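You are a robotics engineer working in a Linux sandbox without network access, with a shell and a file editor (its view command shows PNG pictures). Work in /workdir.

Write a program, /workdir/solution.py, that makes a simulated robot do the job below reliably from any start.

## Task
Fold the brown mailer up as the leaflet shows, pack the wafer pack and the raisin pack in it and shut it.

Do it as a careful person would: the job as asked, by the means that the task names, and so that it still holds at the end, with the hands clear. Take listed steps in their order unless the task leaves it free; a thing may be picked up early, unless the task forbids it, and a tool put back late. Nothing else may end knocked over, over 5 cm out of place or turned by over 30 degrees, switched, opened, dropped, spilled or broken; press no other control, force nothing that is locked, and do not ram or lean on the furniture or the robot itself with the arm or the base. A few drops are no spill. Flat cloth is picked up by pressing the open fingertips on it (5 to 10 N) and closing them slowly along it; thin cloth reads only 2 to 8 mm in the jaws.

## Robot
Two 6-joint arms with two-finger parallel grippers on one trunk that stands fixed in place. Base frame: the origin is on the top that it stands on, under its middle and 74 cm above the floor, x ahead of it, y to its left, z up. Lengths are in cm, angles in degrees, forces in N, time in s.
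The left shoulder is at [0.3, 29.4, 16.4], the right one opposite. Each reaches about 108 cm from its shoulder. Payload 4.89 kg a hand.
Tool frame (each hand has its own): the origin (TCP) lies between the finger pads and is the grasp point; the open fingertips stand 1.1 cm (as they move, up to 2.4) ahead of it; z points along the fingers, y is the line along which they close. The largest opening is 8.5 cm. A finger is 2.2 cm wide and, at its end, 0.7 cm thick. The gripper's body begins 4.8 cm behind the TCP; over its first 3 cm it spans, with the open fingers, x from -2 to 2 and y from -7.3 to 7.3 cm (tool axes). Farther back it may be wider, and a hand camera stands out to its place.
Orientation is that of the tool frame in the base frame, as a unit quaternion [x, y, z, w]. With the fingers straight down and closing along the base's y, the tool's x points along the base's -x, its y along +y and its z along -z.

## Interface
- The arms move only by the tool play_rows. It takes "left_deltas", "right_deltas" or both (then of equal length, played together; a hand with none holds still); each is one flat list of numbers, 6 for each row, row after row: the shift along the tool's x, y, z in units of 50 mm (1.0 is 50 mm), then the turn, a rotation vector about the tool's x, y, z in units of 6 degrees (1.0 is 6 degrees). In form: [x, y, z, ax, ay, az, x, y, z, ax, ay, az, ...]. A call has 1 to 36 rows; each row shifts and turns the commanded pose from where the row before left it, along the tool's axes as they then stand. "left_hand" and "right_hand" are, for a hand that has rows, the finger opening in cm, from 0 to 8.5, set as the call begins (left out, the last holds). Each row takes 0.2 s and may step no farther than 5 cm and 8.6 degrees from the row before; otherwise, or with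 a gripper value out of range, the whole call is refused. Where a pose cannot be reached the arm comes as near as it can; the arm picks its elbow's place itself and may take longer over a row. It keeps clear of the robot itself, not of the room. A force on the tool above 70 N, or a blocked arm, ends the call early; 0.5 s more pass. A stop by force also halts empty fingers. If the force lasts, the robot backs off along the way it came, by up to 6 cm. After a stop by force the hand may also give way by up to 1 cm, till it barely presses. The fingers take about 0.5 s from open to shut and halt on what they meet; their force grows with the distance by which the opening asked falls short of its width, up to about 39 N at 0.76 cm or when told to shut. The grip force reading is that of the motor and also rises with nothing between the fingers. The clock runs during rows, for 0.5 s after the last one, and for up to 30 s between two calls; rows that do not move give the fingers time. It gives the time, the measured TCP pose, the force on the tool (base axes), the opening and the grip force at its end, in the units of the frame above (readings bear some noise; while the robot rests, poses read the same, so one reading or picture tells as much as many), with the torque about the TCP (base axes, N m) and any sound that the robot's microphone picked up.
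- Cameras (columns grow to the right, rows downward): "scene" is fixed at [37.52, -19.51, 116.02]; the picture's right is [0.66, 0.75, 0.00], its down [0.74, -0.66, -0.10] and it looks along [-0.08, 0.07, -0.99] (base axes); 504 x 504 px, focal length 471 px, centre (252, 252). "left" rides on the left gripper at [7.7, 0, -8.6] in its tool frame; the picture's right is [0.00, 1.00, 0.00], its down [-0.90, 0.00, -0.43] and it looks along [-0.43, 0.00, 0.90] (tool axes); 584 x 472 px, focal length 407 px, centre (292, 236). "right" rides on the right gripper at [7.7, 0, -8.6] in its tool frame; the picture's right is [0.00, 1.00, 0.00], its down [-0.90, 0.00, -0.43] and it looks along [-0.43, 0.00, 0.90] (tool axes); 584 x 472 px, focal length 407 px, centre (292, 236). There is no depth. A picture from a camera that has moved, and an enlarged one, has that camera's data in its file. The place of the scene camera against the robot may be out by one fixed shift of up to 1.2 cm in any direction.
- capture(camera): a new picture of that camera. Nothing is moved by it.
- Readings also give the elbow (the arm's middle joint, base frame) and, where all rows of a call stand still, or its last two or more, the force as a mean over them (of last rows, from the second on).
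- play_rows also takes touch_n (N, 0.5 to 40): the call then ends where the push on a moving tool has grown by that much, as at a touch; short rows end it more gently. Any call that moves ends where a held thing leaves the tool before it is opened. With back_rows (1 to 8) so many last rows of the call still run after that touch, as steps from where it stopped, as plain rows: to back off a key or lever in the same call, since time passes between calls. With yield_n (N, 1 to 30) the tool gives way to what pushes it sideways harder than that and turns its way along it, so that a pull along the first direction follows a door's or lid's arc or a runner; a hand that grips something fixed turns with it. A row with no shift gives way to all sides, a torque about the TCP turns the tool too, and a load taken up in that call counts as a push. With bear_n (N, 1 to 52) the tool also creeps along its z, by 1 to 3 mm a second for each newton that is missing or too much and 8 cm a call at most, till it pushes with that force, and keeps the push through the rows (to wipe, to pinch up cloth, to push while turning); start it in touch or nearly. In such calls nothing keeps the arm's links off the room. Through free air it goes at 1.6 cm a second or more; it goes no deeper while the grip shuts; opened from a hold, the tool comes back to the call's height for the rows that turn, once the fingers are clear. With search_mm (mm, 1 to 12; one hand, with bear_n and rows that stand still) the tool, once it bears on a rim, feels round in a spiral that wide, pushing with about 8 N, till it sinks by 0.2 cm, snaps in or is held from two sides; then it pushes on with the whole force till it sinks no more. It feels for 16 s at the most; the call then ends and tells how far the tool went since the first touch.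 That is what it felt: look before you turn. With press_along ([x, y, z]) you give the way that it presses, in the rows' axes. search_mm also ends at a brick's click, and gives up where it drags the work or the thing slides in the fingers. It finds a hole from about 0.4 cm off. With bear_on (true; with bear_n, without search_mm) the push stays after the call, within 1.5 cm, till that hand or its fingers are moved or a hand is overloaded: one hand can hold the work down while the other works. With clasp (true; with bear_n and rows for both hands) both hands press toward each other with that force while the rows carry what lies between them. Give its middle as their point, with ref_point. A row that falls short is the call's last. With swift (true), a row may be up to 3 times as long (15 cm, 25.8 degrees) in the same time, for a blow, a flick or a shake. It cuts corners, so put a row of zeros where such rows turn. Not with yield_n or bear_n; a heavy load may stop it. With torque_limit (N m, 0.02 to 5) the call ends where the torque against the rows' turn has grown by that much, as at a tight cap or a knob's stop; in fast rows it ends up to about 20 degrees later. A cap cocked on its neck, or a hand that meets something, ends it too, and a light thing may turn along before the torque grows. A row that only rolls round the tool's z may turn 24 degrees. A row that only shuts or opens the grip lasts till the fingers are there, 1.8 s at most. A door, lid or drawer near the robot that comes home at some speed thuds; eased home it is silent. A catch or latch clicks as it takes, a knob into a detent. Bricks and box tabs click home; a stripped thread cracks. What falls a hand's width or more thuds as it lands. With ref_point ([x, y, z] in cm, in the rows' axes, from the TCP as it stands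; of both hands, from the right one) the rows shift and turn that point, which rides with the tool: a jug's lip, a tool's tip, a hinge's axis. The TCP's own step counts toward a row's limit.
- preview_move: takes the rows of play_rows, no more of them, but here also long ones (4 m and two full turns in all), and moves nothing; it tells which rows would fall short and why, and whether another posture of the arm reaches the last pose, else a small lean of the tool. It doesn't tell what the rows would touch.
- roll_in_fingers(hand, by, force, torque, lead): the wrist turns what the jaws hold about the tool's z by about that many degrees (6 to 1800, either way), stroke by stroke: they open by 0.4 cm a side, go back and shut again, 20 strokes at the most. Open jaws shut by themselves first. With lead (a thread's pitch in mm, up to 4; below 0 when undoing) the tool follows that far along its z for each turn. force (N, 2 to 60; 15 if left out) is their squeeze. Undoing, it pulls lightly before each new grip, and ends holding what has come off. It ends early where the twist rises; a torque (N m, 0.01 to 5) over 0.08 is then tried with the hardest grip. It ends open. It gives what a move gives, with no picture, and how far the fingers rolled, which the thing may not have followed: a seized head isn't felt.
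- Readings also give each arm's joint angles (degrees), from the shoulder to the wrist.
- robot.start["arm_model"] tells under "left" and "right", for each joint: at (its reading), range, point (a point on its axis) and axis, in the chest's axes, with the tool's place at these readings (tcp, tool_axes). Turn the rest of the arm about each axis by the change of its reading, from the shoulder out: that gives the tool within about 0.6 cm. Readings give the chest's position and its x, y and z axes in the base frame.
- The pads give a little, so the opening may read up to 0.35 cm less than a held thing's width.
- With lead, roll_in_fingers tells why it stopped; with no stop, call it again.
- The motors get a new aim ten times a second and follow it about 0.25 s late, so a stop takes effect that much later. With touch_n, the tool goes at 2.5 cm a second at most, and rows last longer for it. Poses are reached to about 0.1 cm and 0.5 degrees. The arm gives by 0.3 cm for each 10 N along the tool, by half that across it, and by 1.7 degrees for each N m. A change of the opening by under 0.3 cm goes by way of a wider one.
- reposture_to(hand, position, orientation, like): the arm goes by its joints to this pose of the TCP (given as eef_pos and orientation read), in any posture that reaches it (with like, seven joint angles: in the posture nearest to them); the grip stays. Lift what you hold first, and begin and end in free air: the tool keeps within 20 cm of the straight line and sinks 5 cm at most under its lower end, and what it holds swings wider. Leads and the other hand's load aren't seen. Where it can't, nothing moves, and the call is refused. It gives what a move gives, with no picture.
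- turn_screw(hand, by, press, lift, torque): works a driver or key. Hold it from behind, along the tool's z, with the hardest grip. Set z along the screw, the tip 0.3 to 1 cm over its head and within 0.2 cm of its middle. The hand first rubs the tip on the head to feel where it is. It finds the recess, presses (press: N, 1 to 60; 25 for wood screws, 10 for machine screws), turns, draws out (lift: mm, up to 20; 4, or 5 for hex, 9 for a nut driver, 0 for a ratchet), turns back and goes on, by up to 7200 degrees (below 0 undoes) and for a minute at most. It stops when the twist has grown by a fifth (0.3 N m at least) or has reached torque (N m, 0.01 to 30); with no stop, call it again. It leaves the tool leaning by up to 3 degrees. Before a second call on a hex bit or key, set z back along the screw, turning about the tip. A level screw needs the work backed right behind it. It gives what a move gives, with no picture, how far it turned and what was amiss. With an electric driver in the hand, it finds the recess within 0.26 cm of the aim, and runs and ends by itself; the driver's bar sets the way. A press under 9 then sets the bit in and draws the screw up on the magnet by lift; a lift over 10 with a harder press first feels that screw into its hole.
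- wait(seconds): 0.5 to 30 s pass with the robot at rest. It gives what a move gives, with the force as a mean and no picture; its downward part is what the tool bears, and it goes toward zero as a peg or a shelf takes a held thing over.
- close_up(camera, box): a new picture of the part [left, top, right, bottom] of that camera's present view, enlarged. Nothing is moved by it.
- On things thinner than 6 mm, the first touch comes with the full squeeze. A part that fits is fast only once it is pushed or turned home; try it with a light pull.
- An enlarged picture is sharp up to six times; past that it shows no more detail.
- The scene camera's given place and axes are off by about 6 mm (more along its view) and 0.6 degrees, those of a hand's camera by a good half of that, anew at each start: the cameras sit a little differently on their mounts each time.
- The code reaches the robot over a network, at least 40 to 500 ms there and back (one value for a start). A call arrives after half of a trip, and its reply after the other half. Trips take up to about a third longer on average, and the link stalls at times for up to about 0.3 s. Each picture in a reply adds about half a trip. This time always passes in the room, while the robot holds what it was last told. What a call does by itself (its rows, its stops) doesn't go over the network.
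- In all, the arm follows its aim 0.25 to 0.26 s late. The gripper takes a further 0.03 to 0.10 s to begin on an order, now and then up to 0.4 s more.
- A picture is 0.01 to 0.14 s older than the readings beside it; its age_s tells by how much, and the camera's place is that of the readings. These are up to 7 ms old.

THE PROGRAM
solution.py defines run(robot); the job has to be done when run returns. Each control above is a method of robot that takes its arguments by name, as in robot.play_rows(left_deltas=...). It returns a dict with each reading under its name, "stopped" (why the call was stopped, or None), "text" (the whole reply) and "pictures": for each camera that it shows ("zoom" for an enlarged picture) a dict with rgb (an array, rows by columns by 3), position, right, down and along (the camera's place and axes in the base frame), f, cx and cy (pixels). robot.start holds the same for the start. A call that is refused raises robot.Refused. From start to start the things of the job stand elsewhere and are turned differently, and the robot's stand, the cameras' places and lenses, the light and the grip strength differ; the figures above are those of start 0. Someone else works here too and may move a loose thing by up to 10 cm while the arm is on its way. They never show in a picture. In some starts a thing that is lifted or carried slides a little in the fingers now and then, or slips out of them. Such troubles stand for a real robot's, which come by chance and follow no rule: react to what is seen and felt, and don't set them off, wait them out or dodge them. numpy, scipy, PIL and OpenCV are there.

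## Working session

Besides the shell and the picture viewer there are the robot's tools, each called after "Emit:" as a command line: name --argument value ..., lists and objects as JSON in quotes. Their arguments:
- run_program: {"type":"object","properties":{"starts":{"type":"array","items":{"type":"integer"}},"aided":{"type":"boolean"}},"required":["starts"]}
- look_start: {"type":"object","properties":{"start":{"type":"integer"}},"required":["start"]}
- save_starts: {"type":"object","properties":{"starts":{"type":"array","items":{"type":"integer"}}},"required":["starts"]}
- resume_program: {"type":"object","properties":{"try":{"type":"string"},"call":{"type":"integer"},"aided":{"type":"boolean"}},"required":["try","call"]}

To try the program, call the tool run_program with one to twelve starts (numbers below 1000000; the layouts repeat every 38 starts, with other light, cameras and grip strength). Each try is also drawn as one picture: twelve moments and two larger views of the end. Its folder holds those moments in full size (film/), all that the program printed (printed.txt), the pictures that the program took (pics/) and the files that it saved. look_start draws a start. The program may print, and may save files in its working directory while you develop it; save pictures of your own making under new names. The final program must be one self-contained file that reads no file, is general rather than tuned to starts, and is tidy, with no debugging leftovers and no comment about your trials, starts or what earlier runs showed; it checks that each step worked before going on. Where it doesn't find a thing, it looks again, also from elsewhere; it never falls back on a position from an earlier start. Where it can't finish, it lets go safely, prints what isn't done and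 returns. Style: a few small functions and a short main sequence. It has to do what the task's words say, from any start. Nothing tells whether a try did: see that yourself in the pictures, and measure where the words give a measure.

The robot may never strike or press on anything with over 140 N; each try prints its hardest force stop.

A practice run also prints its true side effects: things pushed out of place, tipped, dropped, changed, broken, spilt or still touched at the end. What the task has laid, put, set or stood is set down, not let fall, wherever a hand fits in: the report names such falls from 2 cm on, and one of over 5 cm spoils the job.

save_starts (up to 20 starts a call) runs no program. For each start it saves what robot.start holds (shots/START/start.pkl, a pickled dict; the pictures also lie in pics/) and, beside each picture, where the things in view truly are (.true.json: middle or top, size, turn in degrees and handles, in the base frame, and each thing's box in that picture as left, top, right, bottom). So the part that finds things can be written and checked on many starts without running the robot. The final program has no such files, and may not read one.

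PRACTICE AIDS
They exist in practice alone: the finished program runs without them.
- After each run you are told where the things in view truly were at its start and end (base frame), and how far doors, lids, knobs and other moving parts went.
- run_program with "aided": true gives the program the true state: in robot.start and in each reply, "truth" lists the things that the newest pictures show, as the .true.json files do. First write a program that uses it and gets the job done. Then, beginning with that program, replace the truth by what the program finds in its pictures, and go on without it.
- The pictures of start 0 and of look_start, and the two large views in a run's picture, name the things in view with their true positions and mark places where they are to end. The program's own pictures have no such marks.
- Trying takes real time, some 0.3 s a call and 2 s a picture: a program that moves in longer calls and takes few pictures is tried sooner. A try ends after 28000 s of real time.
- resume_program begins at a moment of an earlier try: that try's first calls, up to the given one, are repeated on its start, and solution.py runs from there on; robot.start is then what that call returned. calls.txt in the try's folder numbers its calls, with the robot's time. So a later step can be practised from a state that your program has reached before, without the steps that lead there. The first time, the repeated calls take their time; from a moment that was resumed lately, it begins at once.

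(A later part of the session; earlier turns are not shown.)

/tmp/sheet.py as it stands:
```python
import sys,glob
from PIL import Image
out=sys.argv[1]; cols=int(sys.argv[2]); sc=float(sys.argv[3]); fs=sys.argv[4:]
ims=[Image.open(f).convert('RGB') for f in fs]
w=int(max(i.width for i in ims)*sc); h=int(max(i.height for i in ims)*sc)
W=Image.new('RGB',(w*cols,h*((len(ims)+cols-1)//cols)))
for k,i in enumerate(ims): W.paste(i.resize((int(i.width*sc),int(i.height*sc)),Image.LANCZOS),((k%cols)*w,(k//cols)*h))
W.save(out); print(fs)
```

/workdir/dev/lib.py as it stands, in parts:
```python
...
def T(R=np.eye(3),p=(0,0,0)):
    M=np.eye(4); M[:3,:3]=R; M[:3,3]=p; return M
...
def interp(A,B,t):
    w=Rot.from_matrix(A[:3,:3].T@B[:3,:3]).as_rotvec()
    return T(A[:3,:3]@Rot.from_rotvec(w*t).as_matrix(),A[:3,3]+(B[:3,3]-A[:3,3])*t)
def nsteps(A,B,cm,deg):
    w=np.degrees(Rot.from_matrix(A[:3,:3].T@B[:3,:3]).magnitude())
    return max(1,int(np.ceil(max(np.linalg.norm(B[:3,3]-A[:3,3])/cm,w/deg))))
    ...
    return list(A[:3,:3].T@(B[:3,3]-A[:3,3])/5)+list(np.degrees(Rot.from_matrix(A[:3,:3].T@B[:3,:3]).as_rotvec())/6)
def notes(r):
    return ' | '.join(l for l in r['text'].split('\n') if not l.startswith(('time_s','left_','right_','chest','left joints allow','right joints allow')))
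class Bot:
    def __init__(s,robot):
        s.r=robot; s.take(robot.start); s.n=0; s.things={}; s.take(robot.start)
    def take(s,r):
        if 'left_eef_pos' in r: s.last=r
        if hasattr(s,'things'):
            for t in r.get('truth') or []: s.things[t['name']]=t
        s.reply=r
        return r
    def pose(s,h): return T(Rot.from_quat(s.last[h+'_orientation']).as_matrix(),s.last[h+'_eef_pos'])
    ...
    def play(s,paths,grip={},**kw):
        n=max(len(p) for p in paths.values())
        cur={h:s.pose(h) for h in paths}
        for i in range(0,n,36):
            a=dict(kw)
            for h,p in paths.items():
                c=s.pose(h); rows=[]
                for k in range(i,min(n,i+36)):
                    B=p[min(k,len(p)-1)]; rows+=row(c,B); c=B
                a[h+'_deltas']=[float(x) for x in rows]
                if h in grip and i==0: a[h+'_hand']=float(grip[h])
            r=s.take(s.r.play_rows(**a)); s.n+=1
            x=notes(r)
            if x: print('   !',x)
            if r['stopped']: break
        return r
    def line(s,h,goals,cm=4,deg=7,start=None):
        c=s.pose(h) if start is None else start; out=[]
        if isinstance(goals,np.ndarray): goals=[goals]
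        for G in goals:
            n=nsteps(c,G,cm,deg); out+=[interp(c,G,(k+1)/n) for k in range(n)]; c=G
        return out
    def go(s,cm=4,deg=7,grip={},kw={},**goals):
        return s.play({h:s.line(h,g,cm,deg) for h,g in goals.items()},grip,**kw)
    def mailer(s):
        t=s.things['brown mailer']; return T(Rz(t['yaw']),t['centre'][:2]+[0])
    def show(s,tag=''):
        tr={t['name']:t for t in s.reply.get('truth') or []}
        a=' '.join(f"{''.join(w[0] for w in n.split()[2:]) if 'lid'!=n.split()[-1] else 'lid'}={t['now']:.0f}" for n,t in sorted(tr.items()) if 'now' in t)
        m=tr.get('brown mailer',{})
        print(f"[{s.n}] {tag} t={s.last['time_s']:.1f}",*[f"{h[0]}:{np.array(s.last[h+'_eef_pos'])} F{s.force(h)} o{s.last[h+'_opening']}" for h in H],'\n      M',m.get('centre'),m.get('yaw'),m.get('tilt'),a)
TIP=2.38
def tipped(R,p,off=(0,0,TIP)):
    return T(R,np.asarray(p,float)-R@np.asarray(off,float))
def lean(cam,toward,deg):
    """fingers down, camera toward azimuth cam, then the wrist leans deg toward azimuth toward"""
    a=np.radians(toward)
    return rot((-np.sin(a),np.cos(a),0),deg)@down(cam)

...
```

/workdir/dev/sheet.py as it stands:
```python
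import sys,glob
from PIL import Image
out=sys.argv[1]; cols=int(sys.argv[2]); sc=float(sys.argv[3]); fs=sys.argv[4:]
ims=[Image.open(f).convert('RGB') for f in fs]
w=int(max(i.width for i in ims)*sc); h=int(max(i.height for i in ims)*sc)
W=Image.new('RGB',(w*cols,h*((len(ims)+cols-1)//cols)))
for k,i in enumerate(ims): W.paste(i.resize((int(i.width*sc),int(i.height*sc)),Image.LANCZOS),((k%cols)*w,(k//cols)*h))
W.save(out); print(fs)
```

```bash
cd /workdir; python3 - <<'E'
s=open('dev/lib.py').read()
s=s.replace("def notes(r):",'''S4=np.diag([1.,-1,1,1])
R0=np.array([[-1.,0,0],[0,0,-1],[0,-1,0]])
LIM=np.array([[-170,170],[-95,112],[2,164],[-66,273],[-170,170],[-175,175]])
def Rx(d):
    c,s=np.cos(np.radians(d)),np.sin(np.radians(d)); return np.array([[1,0,0],[0,c,-s],[0,s,c]])
def Ry(d):
    c,s=np.cos(np.radians(d)),np.sin(np.radians(d)); return np.array([[c,0,s],[0,1,0],[-s,0,c]])
def Rz(d):
    c,s=np.cos(np.radians(d)),np.sin(np.radians(d)); return np.array([[c,-s,0],[s,c,0],[0,0,1]])
def chain(h,q):
    A=T(Rz(-q[0]),(6,42,16.4)); B=A@T(Ry(q[1]),(0,-13.8,0)); C=B@T(Ry(q[2]),(0,13.1,42.5))
    D=C@T(Ry(-q[3]),(0,0,39.2)); E=D@T(Rx(q[4]),(10,-12.7,0)); F=E@T(Ry(q[5])@R0,(0,-24.2,0))
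    return [X if h=='left' else S4@X@S4 for X in (A,B,C,D,E,F)]
def fk(h,q): return chain(h,q)[-1]
def ik(h,P,flip=False):
    if h=='right': P=S4@P@S4
    W=P[:3,3]-24.2*P[:3,2]-(6,42,16.4); r2=W[0]**2+W[1]**2-13.4**2
    if r2<=0: return None
    r=np.sqrt(r2); q1=(np.degrees(np.arctan2(-13.4,r)-np.arctan2(W[1],W[0]))+180)%360-180
    R=Rz(q1)@P[:3,:3]; z=R[:,2]; sg=-1 if flip else 1
    q5=sg*np.degrees(np.arccos(np.clip(-z[1],-1,1))); phi=np.degrees(np.arctan2(-sg*z[0],-sg*z[2]))
    Y=Rx(-q5)@Ry(-phi)@R@R0.T; q6=np.degrees(np.arctan2(Y[0,2],Y[0,0]))
    u,v=r-10*np.cos(np.radians(phi)),W[2]+10*np.sin(np.radians(phi))
    c=(u*u+v*v-42.5**2-39.2**2)/(2*42.5*39.2)
    if abs(c)>1: return None
    e=np.arccos(c); q2=np.degrees(np.arctan2(u,v)-np.arctan2(39.2*np.sin(e),42.5+39.2*c))
    return np.array([q1,q2,np.degrees(e),(q2+np.degrees(e)-phi+76)%360-76,q5,q6])
def notes(r):''')
s=s.replace("    def mailer(s):",'''    def q(s,h): return np.delete(s.last[h+'_joint angles'],2)
    def jline(s,h,goals):
        q=s.q(h); out=[]
        if isinstance(goals,np.ndarray): goals=[goals]
        for G in goals:
            g=ik(h,G); assert g is not None and (g>LIM[:,0]).all() and (g<LIM[:,1]).all(),(h,g)
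            n=1
            while True:
                seg=[fk(h,q+(g-q)*k/n) for k in range(n+1)]
                if all(nsteps(a,b,4.2,7.5)==1 for a,b in zip(seg,seg[1:])): break
                n+=1
            out+=seg[1:]; q=g
        return out
    def jgo(s,grip={},**goals):
        return s.play({h:s.jline(h,g) for h,g in goals.items()},grip)
    def mailer(s):''')
open('dev/lib.py','w').write(s)
E
python3 - <<'E'
import pickle,sys
sys.path.insert(0,'dev')
from lib import *
for s in range(4):
  d=pickle.load(open(f'shots/{s}/start.pkl','rb'))
  for h in H:
    P=T(Rot.from_quat(d[h+'_orientation']).as_matrix(),d[h+'_eef_pos']); q=np.delete(d[h+'_joint angles'],2)
    print(ik(h,P)-q, fk(h,q)[:3,3]-P[:3,3])
P=T(lean(20,70,30),(30,4,5)); 
for f in (0,1): print(np.abs(fk('left',ik('left',P,f))-P).max(),np.abs(fk('right',ik('right',P,f))-P).max())
E
cat > solution.py <<'E'
import sys; sys.path.insert(0,'/workdir/dev')
from lib import *
def run(robot):
    b=Bot(robot); M=b.mailer()
    R=lean(0,0,0); off=(0,0.7,TIP)
    print(R@off)
    off=(0,-0.7,TIP) if (R@off)[1]<0 else off
    b.jgo(left=M@tipped(R,(4,-12.8,8),off)); b.show()
    b.go(left=M@tipped(R,(4,-12.8,1),off))
    b.go(left=M@tipped(R,(4,-12.8,0.05),off),cm=.3); b.show()
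    b.go(left=M@tipped(R,(4,-11.4,0.05),off),cm=.1,kw=dict(touch_n=2)); b.show()
    M=b.mailer(); P=np.linalg.inv(M)@b.pose('left'); print(P@(*off,1))
    y0=(P@(*off,1))[1]; r=-5.65-y0-0.05
    a0=0
    for a1 in (5,10,20,30,45):
        b.play({'left':[M@tipped(R,(4,-5.65-r*np.cos(a),0.05+r*np.sin(a)),off) for a in np.radians(np.linspace(a0,a1,4)[1:])]}); b.show(a1); a0=a1
    robot.capture(camera='left');robot.capture(camera='right');robot.capture(camera='scene')
E
```

```text
[-0.05 -0.   -0.01 -0.01  0.   -0.05] [-0.03 -0.04 -0.01]
[ 0.06 -0.03  0.05  0.03  0.    0.06] [-0.03 -0.04  0.02]
[0.04 0.03 0.01 0.03 0.   0.04] [-0.03  0.01  0.02]
[-0.05 -0.04  0.    0.06  0.   -0.05] [-0.03  0.04 -0.05]
[ 0.05  0.06 -0.03  0.02  0.   -0.05] [-0.03  0.05  0.02]
[ 0.04  0.03 -0.04 -0.02  0.    0.04] [ 0.   -0.04 -0.01]
[ 0.06  0.03 -0.06 -0.03  0.    0.06] [-0.05  0.   -0.02]
[-0.04  0.02 -0.03 -0.01  0.07  0.06] [-0.06  0.05  0.  ]
1.4210854715202004e-14 7.105427357601002e-15
1.7763568394002505e-14 7.105427357601002e-15
```

Emit:
resume_program --try "runs/006_start1" --call 16 --aided true

```text
start 1: the program ran to its end; ended at 43 s after 12 calls; force stops 0; side effects: mailer is still touched; picture: runs/008_start1/film.png
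truly, at the start (base frame, cm): brown mailer middle [21.0, 3.2, 0.2], turned 86.0 degrees; wafer pack middle [19.1, -32.2, 0.9], turned 162.0 degrees; brown mailer inside top [20.6, 3.2, 0.3], turned 86.0 degrees; raisin pack middle [12.1, 28.7, 0.9], turned 75.0 degrees; brown mailer left front ear middle [28.7, -9.0, 0.2], turned to -0.0 degrees (shut 90.0, open 0.0)
truly, at the end (base frame, cm): brown mailer middle [21.1, 3.3, 0.2], turned 86.0 degrees; wafer pack middle [19.1, -32.2, 0.9], turned 162.0 degrees; brown mailer inside top [20.7, 3.3, 0.3], turned 86.0 degrees; raisin pack middle [12.1, 28.7, 0.9], turned 75.0 degrees; brown mailer front wall middle [29.8, 2.6, 0.2], turned to 0.0 degrees (shut 90.0, open 0.0); brown mailer left outer wall middle [20.1, -9.2, 0.2], turned to 0.0 degrees (shut 90.0, open 0.0); brown mailer back wall middle [12.3, 4.0, 0.2], turned to 0.0 degrees (shut 90.0, open 0.0); brown mailer right front ear middle [30.6, 14.1, 0.2], turned to -0.0 degrees (shut 90.0, open 0.0); brown mailer left front ear middle [28.8, -8.8, 0.2], turned to 0.0 degrees (shut 90.0, open 0.0); brown mailer left wall top middle [19.8, -12.6, 0.2], turned to -0.0 degrees (shut 90.0, open 0.0); brown mailer left inner wall middle [19.6, -16.1, 0.2], turned to -0.0 degrees (shut 90.0, open 0.0); brown mailer right outer wall middle [22.0, 15.8, 0.2], turned to 0.0 degrees (shut 90.0, open 0.0); brown mailer right wall top middle [22.3, 19.2, 0.2], turned to 0.0 degrees (shut 90.0, open 0.0); brown mailer right back ear middle [13.3, 15.4, 0.2], turned to 0.0 degrees (shut 90.0, open 0.0); brown mailer lid middle [3.7, 4.6, 0.2], turned to 0.0 degrees (shut 90.0, open 0.0); brown mailer left lid wing middle [2.8, -5.9, 0.2], turned to 0.0 degrees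 (shut 90.0, open 0.0)
truly, parts that move: brown mailer left front ear turns from 90 (shut) to 0 (open) degrees: -0 at the start, -0 to -0 on the way, 0 at the end; brown mailer left outer wall turns from 90 (shut) to 0 (open) degrees: 0 at the start, 0 to 0 on the way, 0 at the end; brown mailer front wall turns from 90 (shut) to 0 (open) degrees: 0 at the start, 0 to 0 on the way, 0 at the end; brown mailer back wall turns from 90 (shut) to 0 (open) degrees: -0 at the start, -0 to -0 on the way, 0 at the end; brown mailer left wall top turns from 90 (shut) to 0 (open) degrees: -0 at the start, -0 to -0 on the way, -0 at the end; brown mailer left inner wall turns from 90 (shut) to 0 (open) degrees: -0 at the start, -0 to -0 on the way, -0 at the end; brown mailer right outer wall turns from 90 (shut) to 0 (open) degrees: 0 at the start, 0 to 0 on the way, 0 at the end; brown mailer right front ear turns from 90 (shut) to 0 (open) degrees: 0 at the start, 0 to 0 on the way, -0 at the end
[ 0.   -0.7  -2.38]
[1]  t=33.6 l:[34.77  6.17 10.38] F[0.  0.3 0. ] o0.0 r:[21.21 -0.66  2.83] F[-1.8 -2.3  9.1] o0.01 
      M [21.0, 3.3, 0.2] 86.0 0 bw=0 fw=0 lfe=0 liw=-0 llw=0 low=0 lwt=-0 lid=0 rbe=0 rfe=-0 riw=-0 row=0
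[3]  t=36.0 l:[34.68  6.35  2.48] F[-0.6 -0.1  0.2] o0.0 r:[21.21 -0.66  2.83] F[-1.3 -2.7  8.5] o0.01 
      M [21.0, 3.3, 0.2] 86.0 0 bw=0 fw=0 lfe=0 liw=-0 llw=0 low=0 lwt=-0 lid=0 rbe=0 rfe=-0 riw=-0 row=0
   ! stopped in row 2 (left hand): the force on the tool changed by as much as was asked; the commanded pose now lies on the row's line, as far along as the tool got
[4]  t=37.0 l:[34.63  6.4   2.39] F[0.4 0.7 0.5] o0.0 r:[21.21 -0.65  2.83] F[-0.8 -3.6 10. ] o0.01 
      M [21.0, 3.3, 0.2] 86.0 0 bw=0 fw=0 lfe=0 liw=-0 llw=0 low=0 lwt=-0 lid=0 rbe=0 rfe=-0 riw=-0 row=0
[  4.05 -12.69   0.01   1.  ]
[5] 5 t=38.2 l:[34.56  6.31  3.  ] F[ 0.1 -0.5  0.5] o0.0 r:[21.21 -0.65  2.83] F[-0.9 -2.9  8.4] o0.01 
      M [21.0, 3.3, 0.2] 86.0 0 bw=0 fw=0 lfe=0 liw=-0 llw=0 low=0 lwt=-0 lid=-0 rbe=0 rfe=-0 riw=-0 row=0
[6] 10 t=39.4 l:[34.43  6.37  3.69] F[ 0.5 -0.2  0.2] o0.0 r:[21.21 -0.65  2.83] F[-1.5 -2.8  8.6] o0.01 
      M [21.0, 3.3, 0.2] 86.0 0 bw=0 fw=0 lfe=0 liw=-0 llw=0 low=0 lwt=-0 lid=-0 rbe=0 rfe=-0 riw=-0 row=0
[7] 20 t=40.6 l:[34.25  6.46  4.77] F[-0.4  0.5  0.5] o0.0 r:[21.21 -0.65  2.83] F[-1.  -3.1  8.8] o0.01 
      M [21.0, 3.3, 0.2] 86.0 0 bw=0 fw=0 lfe=0 liw=-0 llw=0 low=0 lwt=-0 lid=-0 rbe=0 rfe=-0 riw=-0 row=0
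[8] 30 t=41.8 l:[33.61  6.36  5.89] F[-0.8  0.   1. ] o0.0 r:[21.21 -0.65  2.83] F[-0.4 -2.3  9.3] o0.01 
      M [21.0, 3.3, 0.2] 86.0 0 bw=0 fw=0 lfe=0 liw=-0 llw=0 low=0 lwt=-0 lid=-0 rbe=0 rfe=-0 riw=-0 row=0
[9] 45 t=43.0 l:[32.56  6.47  7.39] F[ 0.  -0.4  0.3] o0.0 r:[21.24 -0.62  2.85] F[-0.8 -3.6  8.4] o0.01 
      M [21.1, 3.3, 0.2] 86.0 0 bw=0 fw=0 lfe=0 liw=-0 llw=0 low=0 lwt=-0 lid=0 rbe=0 rfe=-0 riw=-0 row=0
```

```bash
cd /workdir; python3 - <<'E'
s=open('dev/lib.py').read()
s=s.replace("s.things={}; s.take(robot.start)","s.things={}; s.take(robot.start); s.cmd={h:s.pose(h) for h in H}")
s=s.replace("c=s.pose(h); rows=[]","c=s.cmd[h]; rows=[]")
s=s.replace("                a[h+'_deltas']=[float(x) for x in rows]\n","                a[h+'_deltas']=[float(x) for x in rows]; s.cmd[h]=c\n")
s=s.replace("            if r['stopped']: break\n","""            if r['stopped'] or 'bear_n' in kw or 'yield_n' in kw or 'out of reach' in x:
                for h in paths: s.cmd[h]=s.pose(h)
            if r['stopped'] or 'out of reach' in x: break
""")
s=s.replace("c=s.pose(h) if start is None else start","c=s.cmd[h] if start is None else start")
s=s.replace("q=s.q(h); out=[]","q=ik(h,s.cmd[h]); out=[]")
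s=s.replace("""f"{h[0]}:{np.array(s.last[h+'_eef_pos'])} F""","""f"{h[0]}:{np.array(s.last[h+'_eef_pos'])} e{s.pose(h)[:3,3]-s.cmd[h][:3,3]} F""")
open('dev/lib.py','w').write(s)
E
cat > solution.py <<'E'
import sys; sys.path.insert(0,'/workdir/dev')
from lib import *
def run(robot):
    b=Bot(robot); M=b.mailer()
    R=lean(0,0,0); off=(0,0.7,TIP)
    off=(0,-0.7,TIP) if (R@off)[1]<0 else off
    b.jgo(left=M@tipped(R,(4,-12.8,8),off),right=M@tipped(lean(180,150,30),(-3,-1,8)),grip={'left':0,'right':0}); b.show()
    b.go(right=M@tipped(lean(180,150,30),(-3,-1,1.5)),left=M@tipped(R,(4,-12.8,1),off)); b.show()
    b.go(right=M@tipped(lean(180,150,30),(-3,-1,-0.5)),cm=0.3,kw=dict(touch_n=3)); b.show()
    b.play({'right':[b.cmd['right']]*5},bear_n=10,bear_on=True); b.show()
    b.go(left=M@tipped(R,(4,-12.8,0.1),off),cm=.3); b.show()
    b.go(left=M@tipped(R,(4,-11.4,0.1),off),cm=.1,kw=dict(touch_n=2)); b.show()
    M=b.mailer(); P=np.linalg.inv(M)@b.pose('left'); print(P@(*off,1))
    y0=(P@(*off,1))[1]; r=-5.65-y0-0.05
    a0=0
    for a1 in (5,10,20,30,45):
        b.play({'left':[M@tipped(R,(4,-5.65-r*np.cos(a),0.1+r*np.sin(a)),off) for a in np.radians(np.linspace(a0,a1,4)[1:])]}); b.show(a1); a0=a1
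    robot.capture(camera='left');robot.capture(camera='right');robot.capture(camera='scene')
E
```

```text
(no output)
```

Emit:
run_program --starts '[1]' --aided true

```text
start 1: the program ran to its end; ended at 19 s after 14 calls; force stops 0; side effects: mailer is still touched; picture: runs/009_start1/film.png
truly, at the start (base frame, cm): brown mailer middle [21.0, 3.2, 0.2], turned 86.0 degrees; wafer pack middle [19.1, -32.2, 0.9], turned 162.0 degrees; brown mailer inside top [20.6, 3.2, 0.3], turned 86.0 degrees; raisin pack middle [12.1, 28.7, 0.9], turned 75.0 degrees; brown mailer left front ear middle [28.7, -9.0, 0.2], turned to -0.0 degrees (shut 90.0, open 0.0)
truly, at the end (base frame, cm): brown mailer middle [21.0, 3.4, 0.2], turned 86.0 degrees; wafer pack middle [19.1, -32.2, 0.9], turned 162.0 degrees; brown mailer inside top [20.6, 3.4, 0.3], turned 86.0 degrees; raisin pack middle [12.1, 28.7, 0.9], turned 75.0 degrees; brown mailer front wall middle [29.8, 2.7, 0.2], turned to 1.0 degrees (shut 90.0, open 0.0); brown mailer left outer wall middle [20.1, -9.1, 0.2], turned to 0.0 degrees (shut 90.0, open 0.0); brown mailer right front ear middle [30.5, 14.2, 0.2], turned to -0.0 degrees (shut 90.0, open 0.0); brown mailer back wall middle [12.2, 4.0, 0.2], turned to 0.0 degrees (shut 90.0, open 0.0); brown mailer left front ear middle [28.8, -8.8, 0.2], turned to 0.0 degrees (shut 90.0, open 0.0); brown mailer left wall top middle [19.8, -12.6, 0.2], turned to -0.0 degrees (shut 90.0, open 0.0); brown mailer right outer wall middle [22.0, 15.8, 0.2], turned to 0.0 degrees (shut 90.0, open 0.0); brown mailer left inner wall middle [19.5, -16.0, 0.2], turned to -0.0 degrees (shut 90.0, open 0.0); brown mailer right wall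 top middle [22.2, 19.3, 0.2], turned to -0.0 degrees (shut 90.0, open 0.0); brown mailer right back ear middle [13.2, 15.5, 0.2], turned to 0.0 degrees (shut 90.0, open 0.0); brown mailer lid middle [3.6, 4.7, 0.2], turned to -0.0 degrees (shut 90.0, open 0.0); brown mailer left lid wing middle [2.8, -5.8, 0.2], turned to 0.0 degrees (shut 90.0, open 0.0)
truly, parts that move: brown mailer left front ear turns from 90 (shut) to 0 (open) degrees: -0 at the start, -0 to -0 on the way, 0 at the end; brown mailer front wall turns from 90 (shut) to 0 (open) degrees: 0 at the start, 0 to 1 on the way, 1 at the end; brown mailer left outer wall turns from 90 (shut) to 0 (open) degrees: -0 at the start, -0 to -0 on the way, 0 at the end; brown mailer right front ear turns from 90 (shut) to 0 (open) degrees: -0 at the start, -0 to -0 on the way, -0 at the end; brown mailer back wall turns from 90 (shut) to 0 (open) degrees: -0 at the start, -0 to -0 on the way, 0 at the end; brown mailer left back ear turns from 90 (shut) to 0 (open) degrees: 0 at the start, 0 to 0 on the way, 0 at the end; brown mailer left wall top turns from 90 (shut) to 0 (open) degrees: 0 at the start, 0 to 0 on the way, -0 at the end; brown mailer left inner wall turns from 90 (shut) to 0 (open) degrees: 0 at the start, 0 to 0 on the way, -0 at the end
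pose now lies on the row's line, as far along as the tool got
[3]  t=6.8 l:[34.63  6.17  3.31] e[-0.12 -0.08 -0.07] F[-0.4  0.1  0.9] o0.0 r:[21.21 -0.77  2.93] e[0. 0. 0.] F[ 0.   0.5 -0.4] o0.0 
      M [20.9, 3.2, 0.2] 86.0 0 bw=-0 fw=0 lbe=0 lfe=0 liw=-0 low=0 lwt=-0 lid=0 rbe=0 rfe=-0 row=0 rwt=0
[4]  t=8.4 l:[34.63  6.18  3.31] e[-0.12 -0.07 -0.07] F[-0.7  0.   0.1] o0.0 r:[21.25 -0.65  2.83] e[0. 0. 0.] F[-1.3 -3.   8.2] o0.0 
      M [21.0, 3.3, 0.2] 86.0 0 bw=0 fw=0 lbe=0 lfe=0 liw=-0 low=0 lwt=-0 lid=0 rbe=0 rfe=-0 row=0 rwt=-0
[5]  t=9.6 l:[34.66  6.17  2.43] e[-0.09 -0.08 -0.05] F[ 0.2  0.6 -0.2] o0.0 r:[21.27 -0.62  2.82] e[ 0.02  0.03 -0.01] F[ 0.2 -0.7  7.1] o0.0 
      M [21.0, 3.3, 0.2] 86.0 0 bw=0 fw=0 lbe=0 lfe=0 liw=-0 low=0 lwt=-0 lid=0 rbe=0 rfe=0 row=0 rwt=-0
   ! stopped in row 11 (left hand): the force on the tool changed by as much as was asked; the commanded pose now lies on the row's line, as far along as the tool got
[6]  t=12.3 l:[33.81  6.34  2.4 ] e[0. 0. 0.] F[ 1.3  0.2 -0.3] o0.0 r:[21.27 -0.61  2.82] e[ 0.02  0.04 -0.01] F[-0.1 -1.1 10.4] o0.0 
      M [21.0, 3.4, 0.2] 86.0 0 bw=0 fw=0 lbe=0 lfe=0 liw=-0 low=0 lwt=-0 lid=0 rbe=0 rfe=0 row=0 rwt=-0
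[  3.84 -11.87   0.02   1.  ]
[7] 5 t=13.6 l:[33.78  6.43  3.02] e[ 0.04 -0.09  0.  ] F[ 0.1 -0.5 -0.2] o0.0 r:[21.27 -0.61  2.82] e[ 0.02  0.04 -0.01] F[-0.1 -1.5 10.3] o0.0 
      M [21.0, 3.4, 0.2] 86.0 0 bw=0 fw=1 lbe=0 lfe=0 liw=-0 low=0 lwt=-0 lid=-0 rbe=0 rfe=0 row=0 rwt=-0
[8] 10 t=14.7 l:[33.65  6.45  3.63] e[-0.02 -0.07  0.08] F[-0.7  0.6  0.5] o0.0 r:[21.27 -0.61  2.82] e[ 0.02  0.04 -0.01] F[-0.9 -1.8 10.4] o0.0 
      M [21.0, 3.4, 0.2] 86.0 0 bw=0 fw=1 lbe=0 lfe=0 liw=-0 low=0 lwt=-0 lid=-0 rbe=0 rfe=0 row=0 rwt=-0
[9] 20 t=15.9 l:[33.4   6.48  4.66] e[ 0.01 -0.06  0.07] F[ 0.3 -0.4 -0.7] o0.0 r:[21.27 -0.61  2.82] e[ 0.02  0.04 -0.01] F[ 0.1 -1.  11. ] o0.0 
      M [21.0, 3.4, 0.2] 86.0 0 bw=0 fw=1 lbe=0 lfe=0 liw=-0 low=0 lwt=-0 lid=-0 rbe=0 rfe=-0 row=0 rwt=-0
[10] 30 t=17.1 l:[32.97  6.53  5.63] e[ 0.03 -0.04  0.07] F[-0.5 -0.3 -0.2] o0.0 r:[21.27 -0.6   2.82] e[ 0.02  0.05 -0.01] F[-0.2 -1.4  9.8] o0.0 
      M [21.0, 3.4, 0.2] 86.0 0 bw=0 fw=1 lbe=0 lfe=0 liw=-0 low=0 lwt=-0 lid=-0 rbe=0 rfe=-0 row=0 rwt=-0
[11] 45 t=18.3 l:[31.96  6.51  6.9 ] e[-0.   -0.13  0.06] F[ 0.  -0.3 -0.5] o0.0 r:[21.27 -0.6   2.82] e[ 0.02  0.05 -0.01] F[-0.3 -1.2 10.7] o0.0 
      M [21.0, 3.4, 0.2] 86.0 0 bw=0 fw=1 lbe=0 lfe=0 liw=-0 low=0 lwt=-0 lid=-0 rbe=0 rfe=-0 row=0 rwt=-0
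```

```bash
cd /workdir; cat > solution.py <<'E'
import sys; sys.path.insert(0,'/workdir/dev')
from lib import *
def run(robot):
    b=Bot(robot); M=b.mailer()
    R=lean(0,0,0); off=(0,0.7,TIP)
    off=(0,-0.7,TIP) if (R@off)[1]<0 else off
    M=b.mailer(); P=np.linalg.inv(M)@b.pose('left'); print(P@(*off,1))
    y0=(P@(*off,1))[1]; r=-5.65-y0
    a0=0
    for a1 in (5,10,20,30,45):
        a=np.radians(a1); d=R.T@np.array([0,np.cos(a),-np.sin(a)])*1
        d=R.T@np.array([0,1,0])
        P=np.linalg.inv(M)@b.cmd['left']; y=(P@(*off,1))[1]+r*np.cos(np.radians(a0))
        b.play({'left':[M@tipped(R,(4,y-r*np.cos(a),0.1+r*np.sin(a)),off) for a in np.radians(np.linspace(a0,a1,6)[1:])]},bear_n=3,press_along=[float(x) for x in d]); b.show(a1); a0=a1
    robot.capture(camera='left');robot.capture(camera='right');robot.capture(camera='scene')
E
```

```text
(no output)
```

Emit:
resume_program --try "runs/009_start1" --call 6 --aided true

```text
start 1: the program ran to its end; ended at 21 s after 8 calls; force stops 0; side effects: mailer is still touched; picture: runs/010_start1/film.png
truly, at the start (base frame, cm): brown mailer middle [21.0, 3.2, 0.2], turned 86.0 degrees; wafer pack middle [19.1, -32.2, 0.9], turned 162.0 degrees; brown mailer inside top [20.6, 3.2, 0.3], turned 86.0 degrees; raisin pack middle [12.1, 28.7, 0.9], turned 75.0 degrees; brown mailer left front ear middle [28.7, -9.0, 0.2], turned to -0.0 degrees (shut 90.0, open 0.0)
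truly, at the end (base frame, cm): brown mailer middle [21.0, 3.4, 0.2], turned 86.0 degrees; wafer pack middle [19.1, -32.2, 0.9], turned 162.0 degrees; brown mailer inside top [20.6, 3.4, 0.3], turned 86.0 degrees; raisin pack middle [12.1, 28.7, 0.9], turned 75.0 degrees; brown mailer front wall middle [29.7, 2.7, 0.2], turned to 0.4 degrees (shut 90.0, open 0.0); brown mailer left outer wall middle [20.1, -9.1, 0.2], turned to 0.0 degrees (shut 90.0, open 0.0); brown mailer right front ear middle [30.5, 14.2, 0.2], turned to -0.0 degrees (shut 90.0, open 0.0); brown mailer back wall middle [12.2, 4.0, 0.2], turned to 0.0 degrees (shut 90.0, open 0.0); brown mailer left front ear middle [28.8, -8.7, 0.2], turned to 0.0 degrees (shut 90.0, open 0.0); brown mailer left back ear middle [11.5, -7.5, 0.2], turned to 0.0 degrees (shut 90.0, open 0.0); brown mailer left wall top middle [19.8, -12.6, 0.2], turned to -0.0 degrees (shut 90.0, open 0.0); brown mailer right outer wall middle [21.9, 15.8, 0.2], turned to 0.0 degrees (shut 90.0, open 0.0); brown mailer left inner wall middle [19.6, -16.0, 0.2], turned to -0.0 degrees (shut 90.0, open 0.0); brown mailer right wall top middle [22.2, 19.3, 0.2], turned to -0.0 degrees (shut 90.0, open 0.0); brown mailer right back ear middle [13.2, 15.5, 0.2], turned to 0.0 degrees (shut 90.0, open 0.0); brown mailer lid middle [3.6, 4.7, 0.2], turned to -0.0 degrees (shut 90.0, open 0.0)
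truly, parts that move: brown mailer left front ear turns from 90 (shut) to 0 (open) degrees: -0 at the start, -0 to -0 on the way, 0 at the end; brown mailer front wall turns from 90 (shut) to 0 (open) degrees: 0 at the start, 0 to 0.4 on the way, 0.4 at the end; brown mailer left outer wall turns from 90 (shut) to 0 (open) degrees: -0 at the start, -0 to -0 on the way, 0 at the end; brown mailer right front ear turns from 90 (shut) to 0 (open) degrees: -0 at the start, -0 to -0 on the way, -0 at the end; brown mailer back wall turns from 90 (shut) to 0 (open) degrees: -0 at the start, -0 to -0 on the way, 0 at the end; brown mailer left back ear turns from 90 (shut) to 0 (open) degrees: 0 at the start, 0 to 0 on the way, 0 at the end; brown mailer left wall top turns from 90 (shut) to 0 (open) degrees: 0 at the start, 0 to 0 on the way, -0 at the end; brown mailer left inner wall turns from 90 (shut) to 0 (open) degrees: 0 at the start, 0 to 0 on the way, -0 at the end
[  3.83 -11.89   0.04   1.  ]
[1] 5 t=13.9 l:[33.53  6.43  3.02] e[0. 0. 0.] F[ 0.   0.3 -0.4] o0.0 r:[21.27 -0.58  2.83] e[-0.01  0.01  0.  ] F[-1.5 -0.4 10.7] o0.0 
      M [21.0, 3.4, 0.2] 86.0 0 bw=0 fw=0 lbe=0 lfe=0 liw=-0 low=0 lwt=-0 lid=-0 rbe=0 rfe=0 row=0 rwt=-0
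[2] 10 t=15.6 l:[33.08  6.62  3.58] e[0. 0. 0.] F[0.4 0.1 0.8] o0.0 r:[21.27 -0.58  2.83] e[-0.01  0.01  0.  ] F[-1.2 -0.8  9.4] o0.0 
      M [21.0, 3.4, 0.2] 86.0 0 bw=0 fw=0 lbe=0 lfe=0 liw=-0 low=0 lwt=-0 lid=-0 rbe=0 rfe=-0 row=0 rwt=-0
[3] 20 t=17.1 l:[32.44  6.62  4.57] e[0. 0. 0.] F[-0.7 -0.3 -0.5] o0.0 r:[21.27 -0.58  2.83] e[-0.01  0.01  0.  ] F[-1.1 -0.8 11. ] o0.0 
      M [21.0, 3.4, 0.2] 86.0 0 bw=0 fw=0 lbe=0 lfe=0 liw=-0 low=0 lwt=-0 lid=-0 rbe=0 rfe=-0 row=0 rwt=-0
[4] 30 t=18.7 l:[31.5   6.63  5.6 ] e[0. 0. 0.] F[-0.7  0.3  0. ] o0.0 r:[21.27 -0.58  2.83] e[-0.01  0.01  0.  ] F[-1.  -0.4 10.9] o0.0 
      M [21.0, 3.4, 0.2] 86.0 0 bw=0 fw=0 lbe=0 lfe=0 liw=-0 low=0 lwt=-0 lid=-0 rbe=0 rfe=-0 row=0 rwt=-0
[5] 45 t=20.4 l:[30.08  6.77  6.89] e[0. 0. 0.] F[ 0.1 -0.5  0.5] o0.0 r:[21.27 -0.58  2.83] e[-0.01  0.01  0.  ] F[-0.7 -1.4 10.2] o0.0 
      M [21.0, 3.4, 0.2] 86.0 0 bw=0 fw=0 lbe=0 lfe=0 liw=-0 low=0 lwt=-0 lid=-0 rbe=0 rfe=-0 row=0 rwt=-0
```

```bash
cd /workdir; cat > solution.py <<'E'
import sys; sys.path.insert(0,'/workdir/dev')
from lib import *
def run(robot):
    b=Bot(robot); M=b.mailer()
    R=lean(0,0,0); off=(0,0.7,TIP)
    off=(0,-0.7,TIP) if (R@off)[1]<0 else off
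    d=[float(x) for x in R.T@np.array([0,1,0])]
    b.play({'left':[b.cmd['left']]*8},bear_n=4,press_along=d); b.show('bear')
    P=np.linalg.inv(M)@b.cmd['left']; print(P@(*off,1)); y=(P@(*off,1))[1]+6.2; r=6.2
    a0=0
    for a1 in (3,6,10,20,30,45):
        b.play({'left':[M@tipped(R,(4,y+0.05-r*np.cos(a),0.1+r*np.sin(a)),off) for a in np.radians(np.linspace(a0,a1,4)[1:])]}); b.show(a1); a0=a1
    robot.capture(camera='left');robot.capture(camera='right');robot.capture(camera='scene')
E
```

```text
(no output)
```

Emit:
resume_program --try "runs/009_start1" --call 6 --aided true

```text
start 1: the program ran to its end; ended at 22 s after 10 calls; force stops 0; side effects: mailer is still touched; picture: runs/011_start1/film.png
truly, at the start (base frame, cm): brown mailer middle [21.0, 3.2, 0.2], turned 86.0 degrees; wafer pack middle [19.1, -32.2, 0.9], turned 162.0 degrees; brown mailer inside top [20.6, 3.2, 0.3], turned 86.0 degrees; raisin pack middle [12.1, 28.7, 0.9], turned 75.0 degrees; brown mailer left front ear middle [28.7, -9.0, 0.2], turned to -0.0 degrees (shut 90.0, open 0.0)
truly, at the end (base frame, cm): brown mailer middle [21.0, 3.4, 0.2], turned 86.0 degrees; wafer pack middle [19.1, -32.2, 0.9], turned 162.0 degrees; brown mailer inside top [20.6, 3.4, 0.3], turned 86.0 degrees; raisin pack middle [12.1, 28.7, 0.9], turned 75.0 degrees; brown mailer front wall middle [29.7, 2.7, 0.2], turned to 0.0 degrees (shut 90.0, open 0.0); brown mailer left outer wall middle [20.1, -9.1, 0.2], turned to 0.0 degrees (shut 90.0, open 0.0); brown mailer right front ear middle [30.5, 14.2, 0.2], turned to 0.0 degrees (shut 90.0, open 0.0); brown mailer back wall middle [12.2, 4.0, 0.2], turned to 0.0 degrees (shut 90.0, open 0.0); brown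 mailer left front ear middle [28.8, -8.7, 0.2], turned to 0.0 degrees (shut 90.0, open 0.0); brown mailer left wall top middle [19.8, -12.6, 0.2], turned to -0.0 degrees (shut 90.0, open 0.0); brown mailer right outer wall middle [21.9, 15.8, 0.2], turned to 0.0 degrees (shut 90.0, open 0.0); brown mailer left inner wall middle [19.5, -16.0, 0.2], turned to -0.0 degrees (shut 90.0, open 0.0); brown mailer right wall top middle [22.2, 19.3, 0.2], turned to -0.0 degrees (shut 90.0, open 0.0); brown mailer right back ear middle [13.2, 15.5, 0.2], turned to 0.0 degrees (shut 90.0, open 0.0); brown mailer lid middle [3.6, 4.7, 0.2], turned to -0.0 degrees (shut 90.0, open 0.0); brown mailer left lid wing middle [2.8, -5.8, 0.2], turned to 0.0 degrees (shut 90.0, open 0.0)
truly, parts that move: brown mailer left front ear turns from 90 (shut) to 0 (open) degrees: -0 at the start, -0 to -0 on the way, 0 at the end; brown mailer front wall turns from 90 (shut) to 0 (open) degrees: 0.1 at the start, 0 to 0.1 on the way, 0 at the end; brown mailer right front ear turns from 90 (shut) to 0 (open) degrees: 0 at the start, 0 to 0 on the way, 0 at the end; brown mailer left outer wall turns from 90 (shut) to 0 (open) degrees: 0 at the start, 0 to 0 on the way, 0 at the end; brown mailer back wall turns from 90 (shut) to 0 (open) degrees: 0 at the start, 0 to 0 on the way, 0 at the end; brown mailer left wall top turns from 90 (shut) to 0 (open) degrees: -0 at the start, -0 to -0 on the way, -0 at the end; brown mailer right outer wall turns from 90 (shut) to 0 (open) degrees: 0 at the start, 0 to 0 on the way, 0 at the end; brown mailer left inner wall turns from 90 (shut) to 0 (open) degrees: -0 at the start, -0 to -0 on the way, -0 at the end
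[1] bear t=14.6 l:[33.75  6.28  2.44] e[0. 0. 0.] F[2.9 2.1 0.3] o0.0 r:[21.27 -0.58  2.83] e[-0.01  0.01  0.  ] F[-1.3 -0.5 10.6] o0.0 
      M [21.0, 3.4, 0.2] 86.0 0 bw=0 fw=0 lfe=0 liw=-0 llw=0 low=0 lwt=-0 lid=-0 rbe=0 rfe=0 riw=-0 row=0
[  3.77 -11.82   0.06   1.  ]
[2] 3 t=15.7 l:[33.61  6.57  2.82] e[-0.1   0.05  0.02] F[ 0.  -0.1 -0.5] o0.0 r:[21.27 -0.58  2.83] e[-0.01  0.01  0.  ] F[-0.8 -1.4 10. ] o0.0 
      M [21.0, 3.4, 0.2] 86.0 0 bw=0 fw=0 lfe=0 liw=-0 llw=0 low=0 lwt=-0 lid=-0 rbe=0 rfe=0 riw=-0 row=0
[3] 6 t=16.9 l:[33.63  6.55  3.12] e[-0.06  0.03 -0.01] F[-0.7 -0.3 -0.5] o0.0 r:[21.27 -0.58  2.83] e[-0.01  0.01  0.  ] F[-1.1 -1.1 10.6] o0.0 
      M [21.0, 3.4, 0.2] 86.0 0 bw=0 fw=0 lfe=0 liw=-0 llw=0 low=0 lwt=-0 lid=-0 rbe=0 rfe=0 riw=-0 row=0
[4] 10 t=18.1 l:[33.49  6.54  3.61] e[-0.14  0.01  0.05] F[-0.7  0.3  0. ] o0.0 r:[21.27 -0.58  2.83] e[-0.01  0.01  0.  ] F[-1.1 -0.6 11.3] o0.0 
      M [21.0, 3.4, 0.2] 86.0 0 bw=0 fw=0 lfe=0 liw=-0 llw=0 low=0 lwt=-0 lid=-0 rbe=0 rfe=0 riw=-0 row=0
[5] 20 t=19.3 l:[33.27  6.65  4.62] e[-0.08  0.1   0.02] F[ 0.2 -0.4 -0.3] o0.0 r:[21.27 -0.58  2.83] e[-0.01  0.01  0.  ] F[-1.  -2.1 11. ] o0.0 
      M [21.0, 3.4, 0.2] 86.0 0 bw=0 fw=0 lfe=0 liw=-0 llw=0 low=0 lwt=-0 lid=-0 rbe=0 rfe=0 riw=-0 row=0
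[6] 30 t=20.5 l:[32.85  6.6   5.52] e[-0.04  0.02 -0.06] F[-1.2 -1.1  0.5] o0.0 r:[21.27 -0.58  2.83] e[-0.01  0.01  0.  ] F[-1.   0.1 10.7] o0.0 
      M [21.0, 3.4, 0.2] 86.0 0 bw=0 fw=0 lfe=0 liw=-0 llw=0 low=0 lwt=-0 lid=-0 rbe=0 rfe=0 riw=-0 row=0
[7] 45 t=21.7 l:[31.86  6.65  6.86] e[-0.05  0.   -0.  ] F[-0.4 -0.7  0.6] o0.0 r:[21.27 -0.58  2.83] e[-0.01  0.01  0.  ] F[-0.6 -0.5 11.3] o0.0 
      M [21.0, 3.4, 0.2] 86.0 0 bw=0 fw=0 lfe=0 liw=-0 llw=0 low=0 lwt=-0 lid=-0 rbe=0 rfe=0 riw=-0 row=0
```

```bash
cd /workdir; cat >> dev/lib.py <<'E'
def fl(v): return [float(x) for x in v]
def tipz(o): return float(np.interp(o,[0,2,4,6,7.5,8.5],[2.38,2.36,2.2,1.85,1.45,1.1]))
E
cat > solution.py <<'E'
import sys; sys.path.insert(0,'/workdir/dev')
from lib import *
def run(robot):
    b=Bot(robot); M=b.mailer()
    b.play({'right':[b.cmd['right']]*5},bear_n=20,bear_on=True,press_along=fl(b.cmd['right'][:3,:3].T@(0,0,-1))); b.show()
    for name,R,o,off,z in (('xface',lean(90,0,0),0,(1.1,0,TIP),0.1),('inner',lean(0,-90,4),8.5,(0,4.25,1.1),0.13)):
        M=b.mailer()
        if name=='inner' and (R@off)[1]>0: off=(0,-4.25,1.1)
        P=b.cmd['left'].copy(); P[2,3]+=3; b.go(left=P)
        X=8 if name=='xface' else 6
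        b.jgo(left=M@tipped(R,(X,-12.6,2),off),grip={'left':o})
        b.go(left=M@tipped(R,(X,-12.6,z),off),cm=.5); b.show(name)
        b.go(left=M@tipped(R,(X,-11.4,z),off),cm=.1,kw=dict(touch_n=2)); b.show()
        d=fl(R.T@np.array([0,1,0]))
        b.play({'left':[b.cmd['left']]*8},bear_n=6,press_along=d); b.show('bear')
        P=np.linalg.inv(M)@b.cmd['left']; print(P@(*off,1)); r=6.2; y=(P@(*off,1))[1]+r
        a0=0
        for a1 in (3,10,20):
            b.play({'left':[M@tipped(R,(X,y+0.1-r*np.cos(a),z+r*np.sin(a)),off) for a in np.radians(np.linspace(a0,a1,4)[1:])]}); b.show(a1); a0=a1
        robot.close_up(camera='right',box=[150,100,450,400])
        b.go(left=M@tipped(R,(X,-13.5,2),off))
E
```

```text
(no output)
```

Emit:
resume_program --try "runs/009_start1" --call 5 --aided true

```text
start 1: the program ran to its end; ended at 39 s after 21 calls; force stops 0; side effects: mailer is still touched; picture: runs/012_start1/film.png
truly, at the start (base frame, cm): brown mailer middle [21.0, 3.2, 0.2], turned 86.0 degrees; wafer pack middle [19.1, -32.2, 0.9], turned 162.0 degrees; brown mailer inside top [20.6, 3.2, 0.3], turned 86.0 degrees; raisin pack middle [12.1, 28.7, 0.9], turned 75.0 degrees; brown mailer left front ear middle [28.7, -9.0, 0.2], turned to -0.0 degrees (shut 90.0, open 0.0)
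truly, at the end (base frame, cm): brown mailer middle [20.9, 3.4, 0.2], turned 87.0 degrees; wafer pack middle [19.1, -32.2, 0.9], turned 162.0 degrees; brown mailer inside top [20.5, 3.4, 0.3], turned 87.0 degrees; raisin pack middle [12.1, 28.7, 0.9], turned 75.0 degrees; brown mailer right front ear middle [30.2, 14.4, 0.2], turned to 0.0 degrees (shut 90.0, open 0.0); brown mailer front wall middle [29.6, 2.9, 0.2], turned to 0.0 degrees (shut 90.0, open 0.0); brown mailer left outer wall middle [20.1, -9.1, 0.2], turned to 0.0 degrees (shut 90.0, open 0.0); brown mailer back wall middle [12.1, 3.9, 0.2], turned to 0.0 degrees (shut 90.0, open 0.0); brown mailer left front ear middle [28.9, -8.6, 0.2], turned to 0.0 degrees (shut 90.0, open 0.0); brown mailer right outer wall middle [21.6, 15.9, 0.2], turned to 0.1 degrees (shut 90.0, open 0.0); brown mailer left wall top middle [19.9, -12.6, 0.2], turned to -0.0 degrees (shut 90.0, open 0.0); brown mailer left inner wall middle [19.7, -16.0, 0.2], turned to -0.0 degrees (shut 90.0, open 0.0); brown mailer right inner wall middle [22.0, 22.8, 0.2], turned to -0.0 degrees (shut 90.0, open 0.0); brown mailer right back ear middle [12.9, 15.4, 0.2], turned to 0.0 degrees (shut 90.0, open 0.0); brown mailer lid middle [3.5, 4.4, 0.2], turned to -0.0 degrees (shut 90.0, open 0.0); brown mailer left lid wing middle [2.8, -6.1, 0.2], turned to 0.0 degrees (shut 90.0, open 0.0)
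truly, parts that move: brown mailer left front ear turns from 90 (shut) to 0 (open) degrees: -0 at the start, -0 to -0 on the way, 0 at the end; brown mailer front wall turns from 90 (shut) to 0 (open) degrees: 0 at the start, 0 to 2.6 on the way, 0 at the end; brown mailer left outer wall turns from 90 (shut) to 0 (open) degrees: -0 at the start, -0 to -0 on the way, 0 at the end; brown mailer right front ear turns from 90 (shut) to 0 (open) degrees: -0 at the start, -0 to -0 on the way, 0 at the end; brown mailer back wall turns from 90 (shut) to 0 (open) degrees: -0 at the start, -0 to -0 on the way, 0 at the end; brown mailer left back ear turns from 90 (shut) to 0 (open) degrees: 0 at the start, 0 to 0 on the way, 0 at the end; brown mailer left wall top turns from 90 (shut) to 0 (open) degrees: 0 at the start, 0 to 0 on the way, -0 at the end; brown mailer left inner wall turns from 90 (shut) to 0 (open) degrees: 0 at the start, 0 to 0 on the way, -0 at the end
 rwt=-0
[  8.14 -11.87   0.06   1.  ]
[7] 3 t=21.6 l:[34.4  10.52  2.75] e[ 0.01  0.04 -0.05] F[ 5.5  2.3 -0.2] o0.0 r:[21.21 -0.58  2.82] e[-0.08 -0.02  0.01] F[-2.9 -2.5 19.4] o0.0 
      M [20.9, 3.4, 0.2] 86.0 0 bw=0 fw=3 lbe=0 lfe=0 liw=-0 low=0 lwt=-0 rbe=0 rfe=0 riw=-0 row=0 rwt=-0
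[8] 10 t=22.8 l:[34.14 10.43  3.5 ] e[-0.16 -0.06 -0.06] F[ 0.7 -0.2 -0.4] o0.0 r:[21.2  -0.58  2.82] e[-0.09 -0.02  0.01] F[-3.8 -1.4 18.9] o0.0 
      M [20.9, 3.4, 0.2] 87.0 0 bw=0 fw=0 lbe=0 lfe=0 liw=-0 low=0 lwt=-0 rbe=0 rfe=0 riw=-0 row=0 rwt=-0
[9] 20 t=24.0 l:[33.87 10.36  4.59] e[-0.15 -0.15 -0.01] F[-0.5  0.8  0. ] o0.0 r:[21.21 -0.57  2.82] e[-0.08 -0.01  0.01] F[-3.6 -1.4 18.2] o0.0 
      M [20.9, 3.4, 0.2] 87.0 0 bw=0 fw=0 lbe=0 lfe=0 liw=-0 low=0 lwt=-0 rbe=0 rfe=0 riw=-0 row=0 rwt=-0
[13] inner t=30.1 l:[29.59  8.92  1.47] e[-0.05 -0.03 -0.05] F[-0.5 -0.6  0.2] o8.54 r:[21.21 -0.57  2.82] e[-0.08 -0.01  0.01] F[-2.9 -0.6 19.4] o0.0 
      M [20.9, 3.4, 0.2] 87.0 0 bw=0 fw=0 lbe=0 lfe=0 liw=-0 low=0 lwt=-0 rbe=0 rfe=0 riw=-0 row=0 rwt=-0
   ! stopped in row 7 (left hand): the force on the tool changed by as much as was asked; the commanded pose now lies on the row's line, as far along as the tool got
[14]  t=32.1 l:[28.99  8.9   1.52] e[0. 0. 0.] F[ 0.   0.1 -0.3] o8.54 r:[21.22 -0.57  2.82] e[-0.07 -0.01  0.01] F[-2.4 -1.7 18.6] o0.0 
      M [20.9, 3.4, 0.2] 87.0 0 bw=0 fw=0 lbe=0 lfe=0 liw=-0 low=0 lwt=-0 rbe=0 rfe=0 riw=-0 row=0 rwt=-0
[15] bear t=34.3 l:[28.46  8.92  1.66] e[0. 0. 0.] F[ 2.6 -0.3  4.1] o8.54 r:[21.21 -0.57  2.82] e[-0.08 -0.01  0.01] F[-4.8 -1.4 19.1] o0.0 
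      M [20.9, 3.4, 0.2] 87.0 0 bw=0 fw=0 lbe=0 lfe=0 liw=-0 low=0 lwt=-0 rbe=0 rfe=0 riw=-0 row=0 rwt=-0
[  5.9  -11.43   0.28   1.  ]
[16] 3 t=35.5 l:[28.2   9.    1.72] e[-0.16 -0.02 -0.13] F[0.2 0.1 0.7] o8.54 r:[21.21 -0.57  2.82] e[-0.08 -0.01  0.01] F[-3.4 -1.2 19.3] o0.0 
      M [20.9, 3.4, 0.2] 87.0 0 bw=0 fw=0 lbe=0 lfe=0 liw=-0 low=0 lwt=-0 rbe=0 rfe=0 riw=-0 row=0 rwt=-0
[17] 10 t=36.7 l:[28.13  9.04  2.47] e[-0.15  0.02 -0.13] F[0.1 0.2 0. ] o8.54 r:[21.21 -0.57  2.82] e[-0.08 -0.01  0.01] F[-3.6 -1.7 19.1] o0.0 
      M [20.9, 3.4, 0.2] 87.0 0 bw=0 fw=0 lbe=0 lfe=0 liw=-0 low=0 lwt=-0 rbe=0 rfe=0 riw=-0 row=0 rwt=-0
[18] 20 t=37.9 l:[27.86  9.03  3.57] e[-0.14 -0.01 -0.07] F[-0.3  0.1 -0.6] o8.54 r:[21.21 -0.57  2.82] e[-0.08 -0.01  0.01] F[-4.  -1.2 19.5] o0.0 
      M [20.9, 3.4, 0.2] 87.0 0 bw=0 fw=0 lbe=0 lfe=0 liw=-0 low=0 lwt=-0 rbe=0 rfe=0 riw=-0 row=0 rwt=-0
```

```bash
cd /workdir; head -12 runs/012_start1/printed.txt; python3 /tmp/sheet.py /tmp/a.png 2 1.4 runs/012_start1/pics/*zoom.png
```

```text
[1]  t=11.1 l:[34.66  6.16  2.44] e[0.01 0.   0.01] F[0.  0.2 0. ] o0.0 r:[21.29 -0.56  2.81] e[0. 0. 0.] F[-1.7 -1.2 19.1] o0.0 
      M [21.0, 3.4, 0.2] 86.0 0 bw=0 fw=0 lbe=0 lfe=0 liw=-0 low=0 lwt=-0 lid=0 rbe=0 rfe=0 row=0 rwt=-0
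[4] xface t=16.4 l:[35.11 10.43  2.47] e[-0.11  0.01 -0.01] F[-0.7  0.3  0. ] o0.0 r:[21.29 -0.56  2.81] e[0. 0. 0.] F[-1.2 -1.3 19.6] o0.0 
      M [21.0, 3.4, 0.2] 86.0 0 bw=0 fw=0 lbe=0 lfe=0 liw=-0 low=0 lwt=-0 rbe=0 rfe=0 riw=-0 row=0 rwt=-0
   ! stopped in row 6 (left hand): the force on the tool changed by as much as was asked; the commanded pose now lies on the row's line, as far along as the tool got
[5]  t=18.2 l:[34.79 10.47  2.41] e[0. 0. 0.] F[ 0.2 -0.4 -0.3] o0.0 r:[21.29 -0.56  2.81] e[0. 0. 0.] F[-1.2 -2.8 19.5] o0.0 
      M [21.0, 3.4, 0.2] 86.0 0 bw=0 fw=0 lbe=0 lfe=0 liw=-0 low=0 lwt=-0 rbe=0 rfe=0 riw=-0 row=0 rwt=-0
[6] bear t=20.4 l:[34.49 10.61  2.45] e[0. 0. 0.] F[5.3 1.2 0.9] o0.0 r:[21.25 -0.56  2.81] e[-0.04  0.    0.  ] F[-3.  -1.8 19.2] o0.0 
      M [21.0, 3.4, 0.2] 86.0 0 bw=0 fw=0 lbe=0 lfe=0 liw=-0 low=0 lwt=-0 rbe=0 rfe=0 riw=-0 row=0 rwt=-0
[  8.14 -11.87   0.06   1.  ]
[7] 3 t=21.6 l:[34.4  10.52  2.75] e[ 0.01  0.04 -0.05] F[ 5.5  2.3 -0.2] o0.0 r:[21.21 -0.58  2.82] e[-0.08 -0.02  0.01] F[-2.9 -2.5 19.4] o0.0 
      M [20.9, 3.4, 0.2] 86.0 0 bw=0 fw=3 lbe=0 lfe=0 liw=-0 low=0 lwt=-0 rbe=0 rfe=0 riw=-0 row=0 rwt=-0
['runs/012_start1/pics/019_zoom.png', 'runs/012_start1/pics/031_zoom.png']
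```

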